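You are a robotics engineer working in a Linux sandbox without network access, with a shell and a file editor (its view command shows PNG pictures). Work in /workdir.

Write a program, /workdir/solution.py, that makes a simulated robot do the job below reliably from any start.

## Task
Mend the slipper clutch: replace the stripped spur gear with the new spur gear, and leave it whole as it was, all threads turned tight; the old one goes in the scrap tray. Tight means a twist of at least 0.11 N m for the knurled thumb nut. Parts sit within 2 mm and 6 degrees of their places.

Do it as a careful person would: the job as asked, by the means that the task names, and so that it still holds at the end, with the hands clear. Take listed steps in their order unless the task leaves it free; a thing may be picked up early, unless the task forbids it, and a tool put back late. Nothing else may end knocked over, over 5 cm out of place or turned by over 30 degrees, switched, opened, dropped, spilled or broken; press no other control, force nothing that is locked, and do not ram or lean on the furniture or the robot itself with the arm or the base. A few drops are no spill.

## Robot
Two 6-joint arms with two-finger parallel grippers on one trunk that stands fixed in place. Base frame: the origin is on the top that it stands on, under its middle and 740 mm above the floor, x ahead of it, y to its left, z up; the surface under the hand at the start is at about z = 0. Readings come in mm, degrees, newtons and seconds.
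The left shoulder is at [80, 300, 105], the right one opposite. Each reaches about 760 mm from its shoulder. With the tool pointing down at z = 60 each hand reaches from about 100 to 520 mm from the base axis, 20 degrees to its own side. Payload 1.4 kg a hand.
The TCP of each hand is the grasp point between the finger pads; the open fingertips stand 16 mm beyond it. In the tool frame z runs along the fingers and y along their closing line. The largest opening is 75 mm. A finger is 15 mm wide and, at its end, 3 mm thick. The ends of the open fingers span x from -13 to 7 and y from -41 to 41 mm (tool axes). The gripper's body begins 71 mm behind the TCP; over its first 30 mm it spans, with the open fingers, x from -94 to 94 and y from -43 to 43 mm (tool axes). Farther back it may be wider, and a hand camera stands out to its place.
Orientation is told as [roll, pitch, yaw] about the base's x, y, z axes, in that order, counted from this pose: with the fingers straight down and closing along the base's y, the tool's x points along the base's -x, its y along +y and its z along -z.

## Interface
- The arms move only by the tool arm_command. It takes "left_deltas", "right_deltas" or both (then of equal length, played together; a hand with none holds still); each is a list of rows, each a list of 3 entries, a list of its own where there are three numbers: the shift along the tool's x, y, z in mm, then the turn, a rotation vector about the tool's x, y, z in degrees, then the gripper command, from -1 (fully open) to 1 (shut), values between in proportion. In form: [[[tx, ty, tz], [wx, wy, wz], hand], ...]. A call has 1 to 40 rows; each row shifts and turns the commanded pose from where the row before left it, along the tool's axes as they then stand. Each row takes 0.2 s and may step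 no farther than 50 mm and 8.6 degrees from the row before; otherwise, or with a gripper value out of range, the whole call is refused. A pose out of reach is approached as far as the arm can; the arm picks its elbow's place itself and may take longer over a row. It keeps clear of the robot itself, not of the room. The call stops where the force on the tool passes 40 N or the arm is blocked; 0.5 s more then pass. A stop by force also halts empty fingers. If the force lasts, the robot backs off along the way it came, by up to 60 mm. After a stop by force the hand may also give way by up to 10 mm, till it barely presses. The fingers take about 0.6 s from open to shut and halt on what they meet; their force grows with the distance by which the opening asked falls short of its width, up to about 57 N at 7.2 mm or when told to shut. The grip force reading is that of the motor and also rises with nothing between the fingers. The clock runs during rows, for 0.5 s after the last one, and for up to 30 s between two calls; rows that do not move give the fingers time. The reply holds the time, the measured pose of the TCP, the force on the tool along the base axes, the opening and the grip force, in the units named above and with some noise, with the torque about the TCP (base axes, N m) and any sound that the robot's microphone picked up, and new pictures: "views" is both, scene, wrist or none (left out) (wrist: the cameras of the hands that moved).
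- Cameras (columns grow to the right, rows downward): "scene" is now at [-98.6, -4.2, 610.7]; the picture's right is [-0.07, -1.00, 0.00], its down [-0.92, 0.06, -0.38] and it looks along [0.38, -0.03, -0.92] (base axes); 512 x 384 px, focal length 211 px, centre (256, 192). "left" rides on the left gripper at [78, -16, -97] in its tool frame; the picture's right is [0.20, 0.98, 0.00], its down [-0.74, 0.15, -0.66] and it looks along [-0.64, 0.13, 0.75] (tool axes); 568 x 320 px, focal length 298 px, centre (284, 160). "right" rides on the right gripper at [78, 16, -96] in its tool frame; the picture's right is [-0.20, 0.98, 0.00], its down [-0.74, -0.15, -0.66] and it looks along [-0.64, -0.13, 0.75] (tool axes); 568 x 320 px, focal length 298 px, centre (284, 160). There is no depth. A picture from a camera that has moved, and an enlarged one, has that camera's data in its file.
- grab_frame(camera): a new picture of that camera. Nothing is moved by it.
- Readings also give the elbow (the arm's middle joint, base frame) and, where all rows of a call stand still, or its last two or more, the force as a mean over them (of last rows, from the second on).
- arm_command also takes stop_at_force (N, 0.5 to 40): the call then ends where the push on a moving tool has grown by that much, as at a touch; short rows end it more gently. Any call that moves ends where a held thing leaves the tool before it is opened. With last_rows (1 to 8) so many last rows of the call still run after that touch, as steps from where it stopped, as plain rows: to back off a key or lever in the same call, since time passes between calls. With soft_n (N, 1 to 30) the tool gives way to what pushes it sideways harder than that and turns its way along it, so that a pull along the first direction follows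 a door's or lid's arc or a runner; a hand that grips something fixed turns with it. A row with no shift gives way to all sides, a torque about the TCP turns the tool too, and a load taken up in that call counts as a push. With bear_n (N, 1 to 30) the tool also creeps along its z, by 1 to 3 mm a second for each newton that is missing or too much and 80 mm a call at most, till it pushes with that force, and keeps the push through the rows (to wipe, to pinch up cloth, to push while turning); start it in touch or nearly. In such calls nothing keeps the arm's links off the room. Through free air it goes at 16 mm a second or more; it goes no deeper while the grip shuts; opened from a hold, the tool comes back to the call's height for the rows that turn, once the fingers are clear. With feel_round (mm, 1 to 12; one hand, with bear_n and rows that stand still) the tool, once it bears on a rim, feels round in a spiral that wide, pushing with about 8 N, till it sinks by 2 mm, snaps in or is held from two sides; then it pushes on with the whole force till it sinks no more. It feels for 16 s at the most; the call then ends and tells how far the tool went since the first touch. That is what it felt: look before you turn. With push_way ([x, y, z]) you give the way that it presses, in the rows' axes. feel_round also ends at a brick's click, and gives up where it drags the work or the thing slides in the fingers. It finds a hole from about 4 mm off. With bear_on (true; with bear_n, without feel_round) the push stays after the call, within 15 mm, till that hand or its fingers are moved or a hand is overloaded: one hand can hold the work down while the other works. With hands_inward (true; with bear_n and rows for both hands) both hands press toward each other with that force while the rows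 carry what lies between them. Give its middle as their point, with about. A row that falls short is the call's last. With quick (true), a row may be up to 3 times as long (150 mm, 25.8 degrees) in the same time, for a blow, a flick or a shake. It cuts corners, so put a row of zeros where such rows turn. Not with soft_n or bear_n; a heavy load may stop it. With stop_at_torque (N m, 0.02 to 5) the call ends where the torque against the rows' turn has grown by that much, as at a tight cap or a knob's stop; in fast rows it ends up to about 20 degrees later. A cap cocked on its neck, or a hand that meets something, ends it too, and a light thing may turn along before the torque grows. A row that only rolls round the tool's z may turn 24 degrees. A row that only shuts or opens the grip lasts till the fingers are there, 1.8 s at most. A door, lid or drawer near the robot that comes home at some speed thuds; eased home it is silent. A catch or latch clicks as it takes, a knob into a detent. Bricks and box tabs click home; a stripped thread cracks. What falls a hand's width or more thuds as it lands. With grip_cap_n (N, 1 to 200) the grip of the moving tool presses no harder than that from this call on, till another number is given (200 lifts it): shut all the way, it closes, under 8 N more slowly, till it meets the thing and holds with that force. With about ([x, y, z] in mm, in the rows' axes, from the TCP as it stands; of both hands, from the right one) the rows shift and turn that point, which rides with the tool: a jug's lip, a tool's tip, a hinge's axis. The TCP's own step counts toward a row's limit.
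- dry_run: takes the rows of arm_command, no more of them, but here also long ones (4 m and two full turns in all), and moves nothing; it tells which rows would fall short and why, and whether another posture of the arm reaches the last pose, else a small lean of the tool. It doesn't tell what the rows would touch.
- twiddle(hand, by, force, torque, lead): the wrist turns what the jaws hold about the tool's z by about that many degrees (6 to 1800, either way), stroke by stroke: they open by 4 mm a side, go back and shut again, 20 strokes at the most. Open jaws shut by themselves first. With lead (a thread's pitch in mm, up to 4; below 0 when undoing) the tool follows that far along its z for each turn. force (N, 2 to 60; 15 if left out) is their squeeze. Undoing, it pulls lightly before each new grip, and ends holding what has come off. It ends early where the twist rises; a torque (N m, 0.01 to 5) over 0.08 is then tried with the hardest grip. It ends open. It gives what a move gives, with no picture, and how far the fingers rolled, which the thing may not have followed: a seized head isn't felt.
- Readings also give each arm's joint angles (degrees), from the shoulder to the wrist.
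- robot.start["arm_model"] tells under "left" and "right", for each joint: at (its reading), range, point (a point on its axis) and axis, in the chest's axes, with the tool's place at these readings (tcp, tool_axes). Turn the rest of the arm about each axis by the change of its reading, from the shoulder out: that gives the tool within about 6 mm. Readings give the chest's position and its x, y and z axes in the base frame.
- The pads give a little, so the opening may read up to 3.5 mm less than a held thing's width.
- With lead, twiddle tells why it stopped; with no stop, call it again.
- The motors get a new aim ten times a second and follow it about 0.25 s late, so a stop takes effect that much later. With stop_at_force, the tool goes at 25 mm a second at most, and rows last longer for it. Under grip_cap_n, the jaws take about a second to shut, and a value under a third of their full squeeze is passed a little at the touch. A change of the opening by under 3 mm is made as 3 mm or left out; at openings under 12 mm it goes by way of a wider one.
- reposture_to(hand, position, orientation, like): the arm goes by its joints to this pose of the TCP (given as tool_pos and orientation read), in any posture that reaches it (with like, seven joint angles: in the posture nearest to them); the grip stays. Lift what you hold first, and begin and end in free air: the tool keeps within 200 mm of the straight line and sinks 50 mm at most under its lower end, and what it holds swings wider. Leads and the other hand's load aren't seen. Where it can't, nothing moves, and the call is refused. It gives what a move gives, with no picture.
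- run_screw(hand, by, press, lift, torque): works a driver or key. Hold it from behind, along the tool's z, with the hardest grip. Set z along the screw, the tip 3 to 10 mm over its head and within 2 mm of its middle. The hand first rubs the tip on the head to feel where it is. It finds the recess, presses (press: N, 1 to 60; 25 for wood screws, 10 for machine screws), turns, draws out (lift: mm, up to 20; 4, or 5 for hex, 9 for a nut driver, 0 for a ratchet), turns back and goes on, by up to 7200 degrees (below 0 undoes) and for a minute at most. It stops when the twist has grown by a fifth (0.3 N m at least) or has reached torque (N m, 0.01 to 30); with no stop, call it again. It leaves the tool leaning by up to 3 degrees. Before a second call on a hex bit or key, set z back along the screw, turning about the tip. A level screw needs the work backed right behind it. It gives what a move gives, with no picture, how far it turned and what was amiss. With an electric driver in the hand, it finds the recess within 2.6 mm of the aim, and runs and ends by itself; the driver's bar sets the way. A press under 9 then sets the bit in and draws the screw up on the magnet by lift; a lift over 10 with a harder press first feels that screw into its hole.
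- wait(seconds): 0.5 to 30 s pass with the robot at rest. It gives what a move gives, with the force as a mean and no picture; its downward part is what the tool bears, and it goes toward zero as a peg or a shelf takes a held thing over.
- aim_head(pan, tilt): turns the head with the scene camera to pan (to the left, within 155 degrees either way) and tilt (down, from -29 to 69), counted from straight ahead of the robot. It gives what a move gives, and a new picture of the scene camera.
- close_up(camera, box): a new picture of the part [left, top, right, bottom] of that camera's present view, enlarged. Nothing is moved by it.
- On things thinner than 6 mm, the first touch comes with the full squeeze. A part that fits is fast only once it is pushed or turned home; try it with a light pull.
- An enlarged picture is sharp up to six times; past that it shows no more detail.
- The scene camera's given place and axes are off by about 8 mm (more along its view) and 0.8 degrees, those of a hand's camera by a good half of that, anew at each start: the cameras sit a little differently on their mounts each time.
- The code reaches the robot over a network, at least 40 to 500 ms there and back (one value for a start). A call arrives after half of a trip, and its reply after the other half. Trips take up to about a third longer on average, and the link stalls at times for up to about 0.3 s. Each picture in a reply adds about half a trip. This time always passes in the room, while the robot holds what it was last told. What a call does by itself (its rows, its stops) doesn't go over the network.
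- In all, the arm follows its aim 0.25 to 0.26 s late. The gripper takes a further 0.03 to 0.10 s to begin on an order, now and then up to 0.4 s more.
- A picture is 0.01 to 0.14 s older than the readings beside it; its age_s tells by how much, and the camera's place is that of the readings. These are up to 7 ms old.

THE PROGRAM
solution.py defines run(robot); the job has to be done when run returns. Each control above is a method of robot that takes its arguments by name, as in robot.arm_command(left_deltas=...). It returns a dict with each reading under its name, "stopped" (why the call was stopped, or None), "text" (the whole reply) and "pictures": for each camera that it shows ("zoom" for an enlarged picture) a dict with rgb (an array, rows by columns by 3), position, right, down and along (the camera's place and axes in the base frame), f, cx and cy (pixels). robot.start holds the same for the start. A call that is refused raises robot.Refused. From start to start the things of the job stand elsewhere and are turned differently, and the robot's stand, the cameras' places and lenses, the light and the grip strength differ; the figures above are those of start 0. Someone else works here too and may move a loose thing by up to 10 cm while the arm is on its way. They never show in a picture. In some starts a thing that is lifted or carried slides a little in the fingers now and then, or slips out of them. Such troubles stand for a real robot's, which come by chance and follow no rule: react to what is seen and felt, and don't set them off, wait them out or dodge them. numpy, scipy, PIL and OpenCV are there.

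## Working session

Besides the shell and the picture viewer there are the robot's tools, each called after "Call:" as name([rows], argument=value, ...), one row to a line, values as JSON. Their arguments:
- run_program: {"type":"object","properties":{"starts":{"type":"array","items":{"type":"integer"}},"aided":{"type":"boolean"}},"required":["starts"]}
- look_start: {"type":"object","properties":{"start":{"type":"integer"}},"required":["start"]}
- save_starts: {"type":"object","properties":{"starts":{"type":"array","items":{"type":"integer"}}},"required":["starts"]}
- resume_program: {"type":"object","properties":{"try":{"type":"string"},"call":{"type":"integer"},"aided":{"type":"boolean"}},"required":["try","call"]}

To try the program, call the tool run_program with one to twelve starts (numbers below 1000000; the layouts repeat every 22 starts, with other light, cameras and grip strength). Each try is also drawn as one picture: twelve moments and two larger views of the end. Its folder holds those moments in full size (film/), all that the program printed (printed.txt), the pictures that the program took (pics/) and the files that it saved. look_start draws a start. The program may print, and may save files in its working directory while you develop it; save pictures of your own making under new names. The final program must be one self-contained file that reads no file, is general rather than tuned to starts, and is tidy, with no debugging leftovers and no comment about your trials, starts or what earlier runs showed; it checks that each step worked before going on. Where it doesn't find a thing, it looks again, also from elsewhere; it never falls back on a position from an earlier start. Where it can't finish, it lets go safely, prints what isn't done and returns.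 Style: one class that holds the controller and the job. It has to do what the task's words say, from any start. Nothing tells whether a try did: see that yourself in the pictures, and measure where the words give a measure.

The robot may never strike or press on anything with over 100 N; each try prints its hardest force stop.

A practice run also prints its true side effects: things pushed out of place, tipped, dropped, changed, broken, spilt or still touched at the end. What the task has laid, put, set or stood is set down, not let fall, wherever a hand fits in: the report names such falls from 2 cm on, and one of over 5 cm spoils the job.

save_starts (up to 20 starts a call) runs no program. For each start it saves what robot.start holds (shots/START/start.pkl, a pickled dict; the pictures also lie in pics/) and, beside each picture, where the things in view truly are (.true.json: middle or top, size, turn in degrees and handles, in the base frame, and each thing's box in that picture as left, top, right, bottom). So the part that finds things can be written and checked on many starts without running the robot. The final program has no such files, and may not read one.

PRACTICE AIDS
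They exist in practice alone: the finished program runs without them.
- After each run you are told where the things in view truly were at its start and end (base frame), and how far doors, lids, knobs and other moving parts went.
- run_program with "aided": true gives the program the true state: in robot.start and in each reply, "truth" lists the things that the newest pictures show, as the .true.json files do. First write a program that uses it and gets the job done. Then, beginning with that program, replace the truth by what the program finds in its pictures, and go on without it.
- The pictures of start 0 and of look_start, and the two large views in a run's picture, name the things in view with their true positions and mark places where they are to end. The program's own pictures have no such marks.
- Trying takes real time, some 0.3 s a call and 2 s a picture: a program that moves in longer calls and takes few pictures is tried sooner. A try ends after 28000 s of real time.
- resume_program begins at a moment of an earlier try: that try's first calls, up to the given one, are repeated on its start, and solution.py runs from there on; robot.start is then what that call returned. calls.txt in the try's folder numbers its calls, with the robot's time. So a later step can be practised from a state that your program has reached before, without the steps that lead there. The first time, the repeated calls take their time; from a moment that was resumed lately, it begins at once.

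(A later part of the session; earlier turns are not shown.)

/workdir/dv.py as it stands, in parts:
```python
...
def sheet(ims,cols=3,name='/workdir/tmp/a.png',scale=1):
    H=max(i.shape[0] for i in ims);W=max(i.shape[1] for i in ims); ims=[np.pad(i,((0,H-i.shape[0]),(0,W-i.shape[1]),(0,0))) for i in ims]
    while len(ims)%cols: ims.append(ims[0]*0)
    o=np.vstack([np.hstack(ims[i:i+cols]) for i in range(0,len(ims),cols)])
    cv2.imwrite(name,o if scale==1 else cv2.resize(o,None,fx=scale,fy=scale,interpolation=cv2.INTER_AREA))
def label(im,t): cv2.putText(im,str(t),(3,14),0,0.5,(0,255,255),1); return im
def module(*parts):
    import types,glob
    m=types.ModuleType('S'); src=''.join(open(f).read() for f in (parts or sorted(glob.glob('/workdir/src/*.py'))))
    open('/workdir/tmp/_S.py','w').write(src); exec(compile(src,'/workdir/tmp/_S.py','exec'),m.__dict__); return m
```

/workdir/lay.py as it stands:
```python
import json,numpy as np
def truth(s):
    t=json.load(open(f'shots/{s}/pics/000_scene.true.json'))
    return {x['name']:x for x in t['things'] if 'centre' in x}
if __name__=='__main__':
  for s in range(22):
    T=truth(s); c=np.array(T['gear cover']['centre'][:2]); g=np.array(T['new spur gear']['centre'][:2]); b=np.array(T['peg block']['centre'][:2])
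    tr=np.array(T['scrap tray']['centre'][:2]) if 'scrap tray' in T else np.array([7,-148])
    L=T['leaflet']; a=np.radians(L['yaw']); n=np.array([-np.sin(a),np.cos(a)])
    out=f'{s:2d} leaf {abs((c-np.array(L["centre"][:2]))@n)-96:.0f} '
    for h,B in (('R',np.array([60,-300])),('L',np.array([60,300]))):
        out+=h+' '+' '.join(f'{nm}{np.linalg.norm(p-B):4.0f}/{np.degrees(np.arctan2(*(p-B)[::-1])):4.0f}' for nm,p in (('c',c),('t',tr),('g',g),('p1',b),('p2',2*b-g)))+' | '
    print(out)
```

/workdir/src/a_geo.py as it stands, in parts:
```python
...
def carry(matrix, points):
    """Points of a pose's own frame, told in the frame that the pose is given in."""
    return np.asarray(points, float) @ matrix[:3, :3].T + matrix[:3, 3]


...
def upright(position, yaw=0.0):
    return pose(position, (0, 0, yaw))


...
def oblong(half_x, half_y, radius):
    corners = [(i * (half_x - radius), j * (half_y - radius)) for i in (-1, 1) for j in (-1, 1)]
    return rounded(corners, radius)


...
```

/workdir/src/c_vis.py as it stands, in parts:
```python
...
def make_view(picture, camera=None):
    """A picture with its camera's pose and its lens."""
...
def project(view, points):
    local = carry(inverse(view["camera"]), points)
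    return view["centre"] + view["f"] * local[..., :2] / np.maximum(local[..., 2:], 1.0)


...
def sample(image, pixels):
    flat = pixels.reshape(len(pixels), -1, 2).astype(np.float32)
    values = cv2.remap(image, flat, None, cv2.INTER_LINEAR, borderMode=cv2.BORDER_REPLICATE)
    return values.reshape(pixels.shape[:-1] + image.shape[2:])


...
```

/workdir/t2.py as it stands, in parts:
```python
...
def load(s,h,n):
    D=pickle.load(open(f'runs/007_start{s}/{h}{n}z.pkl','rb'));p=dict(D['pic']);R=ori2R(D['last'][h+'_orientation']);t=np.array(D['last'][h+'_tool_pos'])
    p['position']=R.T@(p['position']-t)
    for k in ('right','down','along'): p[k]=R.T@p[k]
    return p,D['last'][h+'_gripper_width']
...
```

View /workdir/tmp/a.png

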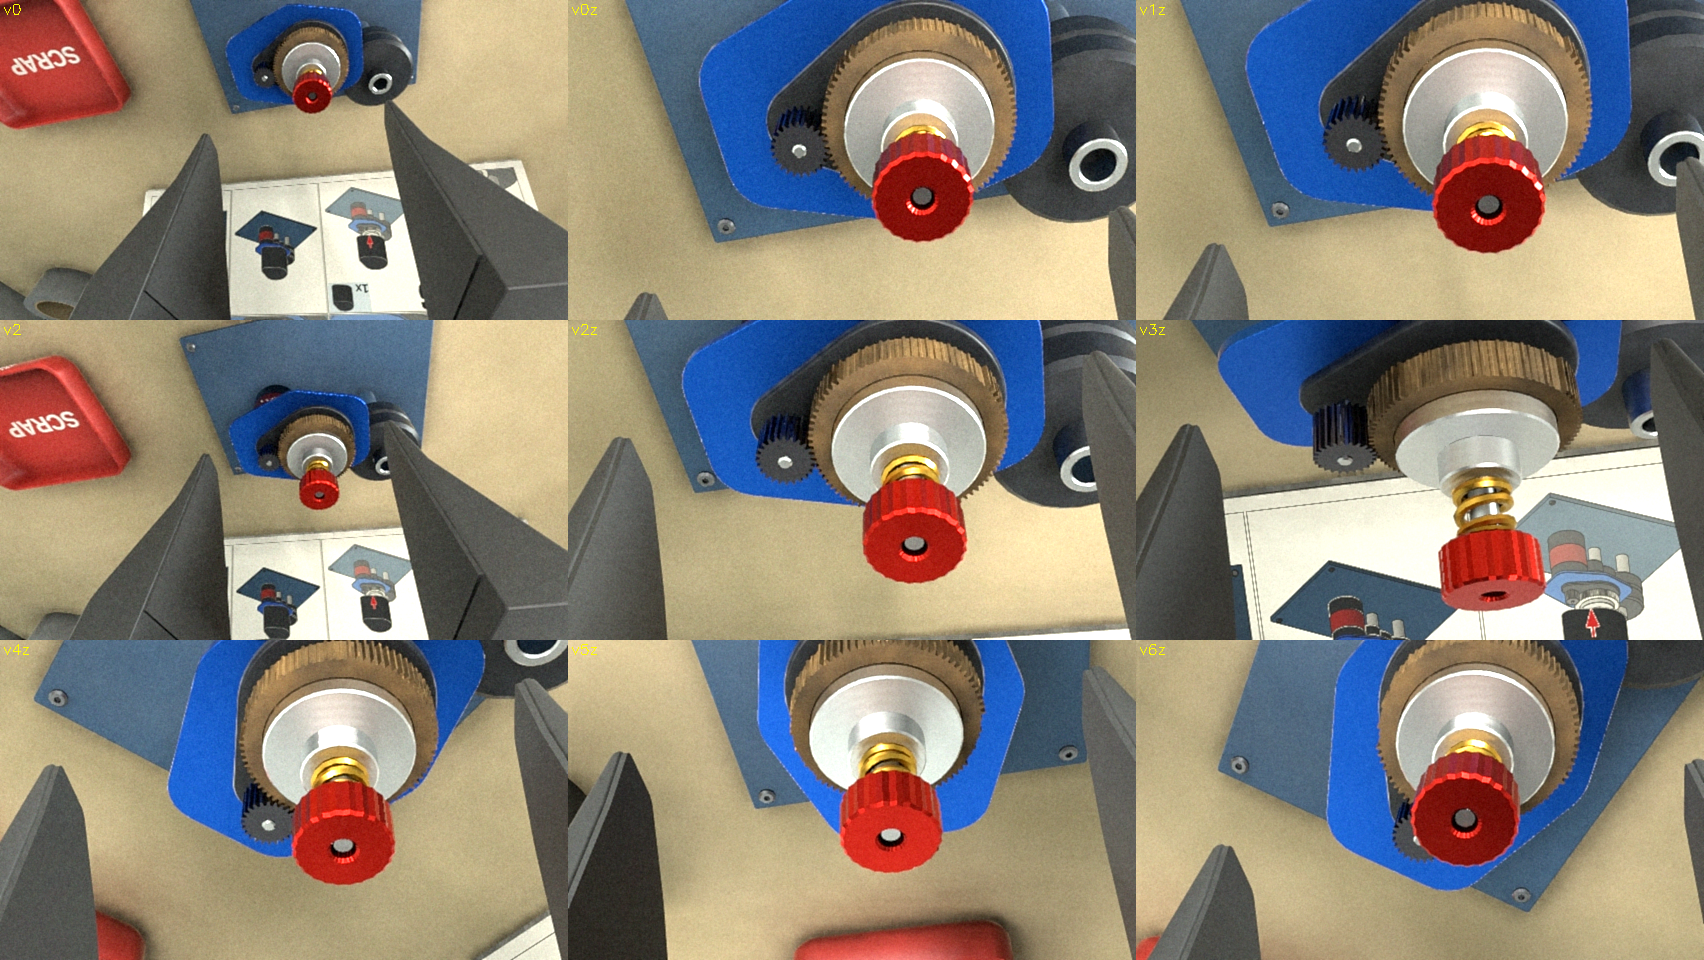

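```bash
cd /workdir; cat > t11.py <<'EOF'
import dv,pickle,cv2,numpy as np,sys
from lay import truth
S=dv.module('src/a_geo.py','src/b_arm.py','src/c_vis.py')
ims=[]
k=3.0
def px(p): p=np.array(p,float); return np.stack([(600-p[...,1])/k,(750-p[...,0])/k],-1)
for s in map(int,sys.argv[1:]):
    d=pickle.load(open(f'shots/{s}/start.pkl','rb')); v=S.make_view(d['pictures']['scene'])
    u,w=np.meshgrid(np.arange(400),np.arange(300)); P=np.stack([750-w*k,600-u*k,0*u],-1)
    im=S.sample(v['rgb'],S.project(v,P))[:,:,::-1]; im=cv2.convertScaleAbs(im,alpha=min(2.5,115/im.mean())).copy()
    for n,t in truth(s).items():
        T=S.upright((*t['centre'][:2],0),t['yaw']); o=S.oblong(t['size'][0]/2,t['size'][1]/2,1)
        cv2.polylines(im,[px(S.carry(T,np.c_[o,0*o[:,0]])).astype(np.int32)],True,(255,0,255),1)
    for h,b in (('left',(60,300)),('right',(60,-300))):
        cv2.circle(im,tuple(px(d[h+'_tool_pos']).astype(int)),4,(0,255,0),-1)
        for r in (200,322): cv2.circle(im,tuple(px(b).astype(int)),int(r/k),(255,255,0),1)
    ims.append(dv.label(im,s))
dv.sheet(ims,4)
EOF
python3 t11.py 0 5 11 16 18 21 1 2 3 4 6 10 12 15 17 20
```

```text
(no output)
```

View /workdir/tmp/a.png

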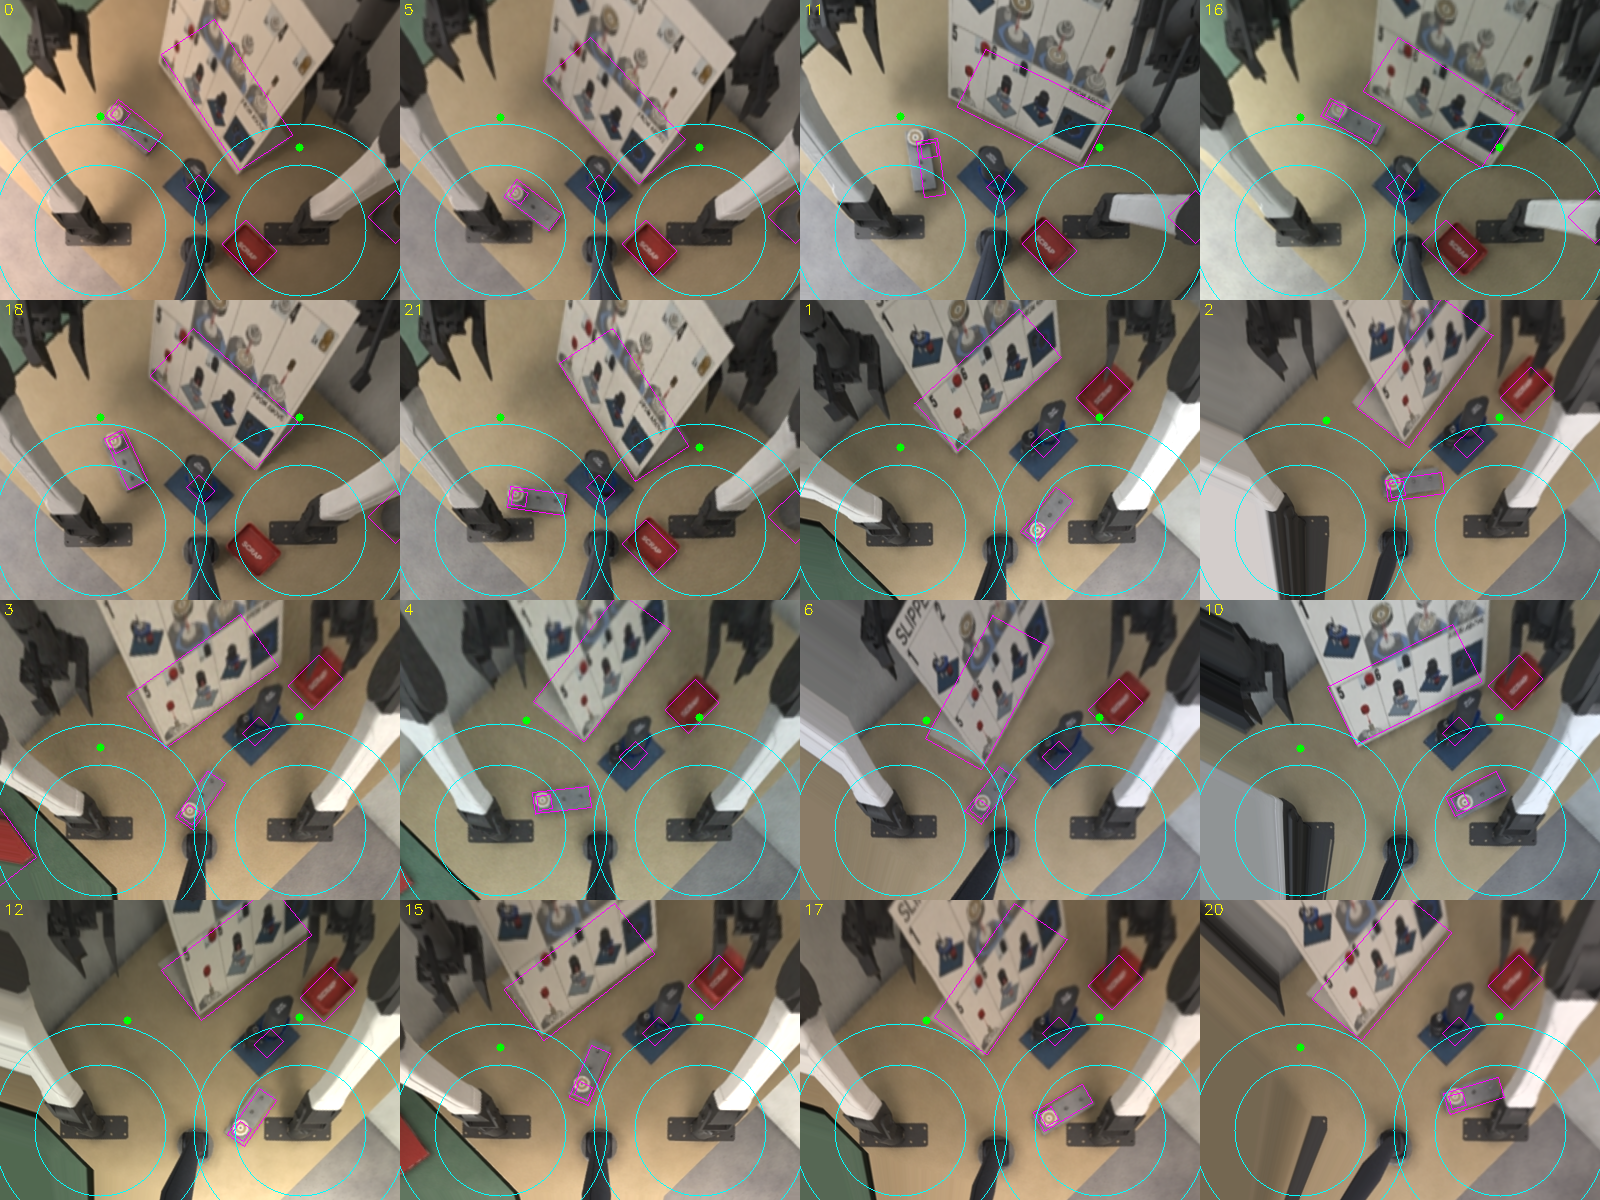

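```bash
cd /workdir; python3 - <<'EOF'
import pickle,numpy as np
from lay import truth
for s in range(22):
    d=pickle.load(open(f'shots/{s}/start.pkl','rb')); L=truth(s)['leaflet']; a=np.radians(L['yaw']); u=np.array([np.cos(a),np.sin(a)])
    c=np.array(L['centre'][:2])
    print(s,d['right_tool_pos'],d['right_orientation'],d['left_tool_pos'],d['left_orientation'],'| leaf',c,L['yaw'],L['size'],'ridge',(c+210*u).round(),(c-210*u).round())
d=pickle.load(open(f'shots/11/start.pkl','rb')); print(d['arm_model']['right']); print(d.keys())
EOF
python3 - <<'EOF'
import cv2,numpy as np
ims=[]
for s in (11,16,21):
    a=cv2.resize(cv2.imread(f'/workdir/shots/{s}/pics/000_scene.png')[:256,200:512],None,fx=2,fy=2); b=cv2.imread(f'/workdir/shots/{s}/pics/000_right.png')
    b=np.pad(b,((0,0),(0,a.shape[1]-568),(0,0))); ims.append(np.vstack([a,b]))
cv2.imwrite('/workdir/tmp/a.png',cv2.convertScaleAbs(np.hstack(ims),alpha=1.5))
EOF
```

```text
0 [307.0, -299.2, 130.8] [-0.1, 0.0, -0.2] [399.4, 298.3, 117.8] [-0.2, -0.5, 0.2] | leaf [465. -81.] -146.0 [420.0, 193.0, 265.0] ridge [ 291. -198.] [639.  36.]
1 [399.0, -298.0, 130.9] [0.2, -0.3, -0.1] [306.5, 297.9, 139.9] [-0.2, 0.2, 0.1] | leaf [509.  35.] -48.0 [420.0, 193.0, 265.0] ridge [ 650. -121.] [368. 191.]
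2 [398.5, -297.8, 131.1] [0.2, -0.1, -0.2] [388.1, 220.0, 135.1] [-0.2, 0.0, -0.2] | leaf [534. -76.] -37.0 [420.0, 193.0, 265.0] ridge [ 702. -202.] [366.  50.]
3 [399.1, -298.2, 130.7] [0.1, -0.2, -0.1] [307.3, 298.0, 131.0] [-0.1, 0.0, 0.1] | leaf [505.  -9.] -54.0 [420.0, 193.0, 265.0] ridge [ 628. -179.] [382. 161.]
4 [397.6, -297.8, 131.0] [0.2, 0.0, -0.1] [388.2, 219.6, 131.8] [-0.2, 0.0, -0.1] | leaf [551.  -6.] -38.0 [420.0, 193.0, 265.0] ridge [ 716. -135.] [386. 123.]
5 [308.3, -298.4, 130.5] [0.1, -0.3, -0.2] [398.2, 297.8, 133.0] [-0.2, -0.1, 0.1] | leaf [419. -44.] -137.0 [420.0, 193.0, 265.0] ridge [ 265. -187.] [573.  99.]
6 [397.9, -297.9, 131.1] [0.1, 0.0, -0.2] [388.1, 219.7, 133.1] [-0.1, 0.0, -0.2] | leaf [472.  39.] -29.0 [420.0, 193.0, 265.0] ridge [656. -63.] [288. 141.]
7 [398.8, -297.9, 130.7] [0.1, -0.2, -0.1] [387.4, 219.6, 140.7] [-0.2, 0.1, -0.2] | leaf [507.  -7.] -40.0 [420.0, 193.0, 265.0] ridge [ 668. -142.] [346. 128.]
8 [398.5, -298.0, 130.9] [0.2, -0.1, 0.0] [386.9, 220.2, 144.4] [0.0, 0.3, -0.3] | leaf [490.  -3.] -48.0 [420.0, 193.0, 265.0] ridge [ 631. -159.] [349. 153.]
9 [397.1, -298.2, 131.3] [0.1, 0.2, -0.1] [306.6, 297.8, 134.1] [-0.2, 0.1, 0.1] | leaf [561.  26.] -53.0 [420.0, 193.0, 265.0] ridge [ 687. -142.] [435. 194.]
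10 [399.0, -297.9, 130.5] [0.3, -0.3, 0.5] [305.8, 297.9, 131.3] [-0.2, 0.3, 0.1] | leaf [497. -14.] -63.0 [420.0, 193.0, 265.0] ridge [ 592. -201.] [402. 173.]
11 [306.1, -297.9, 180.6] [0.3, -28.3, -0.2] [399.9, 297.9, 114.4] [-0.2, -0.5, 0.1] | leaf [ 424. -103.] -116.0 [420.0, 193.0, 265.0] ridge [ 332. -292.] [516.  86.]
12 [397.0, -297.8, 131.5] [0.2, 0.2, -0.2] [388.9, 218.9, 132.5] [-0.3, -0.2, -0.3] | leaf [ 592. -110.] -52.0 [420.0, 193.0, 265.0] ridge [ 721. -275.] [463.  55.]
13 [398.5, -298.1, 130.7] [0.2, -0.1, -0.2] [389.8, 219.1, 131.0] [-0.3, -0.3, -0.2] | leaf [564. -51.] -39.0 [420.0, 193.0, 265.0] ridge [ 727. -183.] [401.  81.]
14 [398.8, -298.1, 131.0] [0.1, -0.1, -0.2] [386.4, 220.0, 144.6] [-0.1, 0.4, -0.2] | leaf [590. -23.] -26.0 [420.0, 193.0, 265.0] ridge [ 779. -115.] [401.  69.]
15 [398.1, -297.9, 130.9] [0.1, -0.1, -0.2] [306.9, 297.8, 134.2] [-0.2, 0.1, 0.0] | leaf [534.  62.] -52.0 [420.0, 193.0, 265.0] ridge [ 663. -103.] [405. 227.]
16 [307.0, -298.2, 180.8] [0.1, -28.6, -0.1] [397.0, 297.7, 144.2] [-0.2, 0.2, 0.1] | leaf [ 443. -119.] -123.0 [420.0, 193.0, 265.0] ridge [ 329. -295.] [557.  57.]
17 [398.7, -298.0, 130.6] [0.1, -0.2, -0.2] [387.4, 219.9, 143.7] [-0.1, 0.2, -0.1] | leaf [514.  -2.] -35.0 [420.0, 193.0, 265.0] ridge [ 686. -122.] [342. 118.]
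18 [398.5, -298.6, 181.1] [0.2, -28.7, -0.2] [398.0, 297.7, 138.4] [-0.1, 0.1, 0.1] | leaf [453. -72.] -132.0 [420.0, 193.0, 265.0] ridge [ 312. -228.] [594.  84.]
19 [397.5, -298.0, 129.6] [0.1, 0.5, -0.2] [298.3, 242.4, 147.2] [-0.1, 0.5, -0.1] | leaf [517.  -6.] -54.0 [420.0, 193.0, 265.0] ridge [ 640. -176.] [394. 164.]
20 [400.2, -297.6, 131.0] [0.3, -0.6, 0.0] [307.8, 297.9, 124.1] [-0.1, -0.2, 0.1] | leaf [552.  54.] -40.0 [420.0, 193.0, 265.0] ridge [713. -81.] [391. 189.]
21 [307.3, -298.2, 130.7] [0.1, 0.0, -0.2] [398.7, 297.8, 125.0] [-0.2, -0.2, 0.1] | leaf [435. -72.] -147.0 [420.0, 193.0, 265.0] ridge [ 259. -186.] [611.  42.]
{'at': [0.43, -20.84, 0.0, 110.58, 61.91, 90.01, 0.52], 'range': [[-148.0, 173.0], [-88.0, 118.0], [0.0, 0.0], [2.0, 175.0], [-88.0, 88.0], [2.0, 178.0], [-118.0, 118.0]], 'point': [[60.0, -300.0, -40.9], [80.0, -299.8, 0.0], [80.0, -299.8, 0.0], [-13.9, -300.5, 246.8], [230.8, -298.7, 307.9], [300.7, -298.2, 261.5], [282.7, -298.3, 211.7]], 'axis': [[0.0, 0.0, 1.0], [-0.0075, 1.0, 0.0], [0.0, 0.0, 0.0], [-0.0075, 1.0, 0.0], [-0.0075, 1.0, 0.0], [-0.8801, -0.0066, -0.4748], [0.4748, 0.0034, -0.8801]], 'slides': [False, False, False, False, False, False, False], 'tcp': [306.2, -297.8, 75.5], 'tool_axes': [[-0.8801, 0.0025, -0.4748], [0.0006, 1.0, 0.0042], [0.4748, 0.0034, -0.8801]]}
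dict_keys(['stopped', 'text', 'clock', 'left_tool_pos', 'left_orientation', 'left_ft_force', 'left_ft_torque', 'left_gripper_width', 'left_finger_force', 'left_joint angles', 'left_elbow', 'right_tool_pos', 'right_orientation', 'right_ft_force', 'right_ft_torque', 'right_gripper_width', 'right_finger_force', 'right_joint angles', 'right_elbow', 'chest position', 'chest axes', 'head pan, tilt', 'pictures', 'arm_model'])
```

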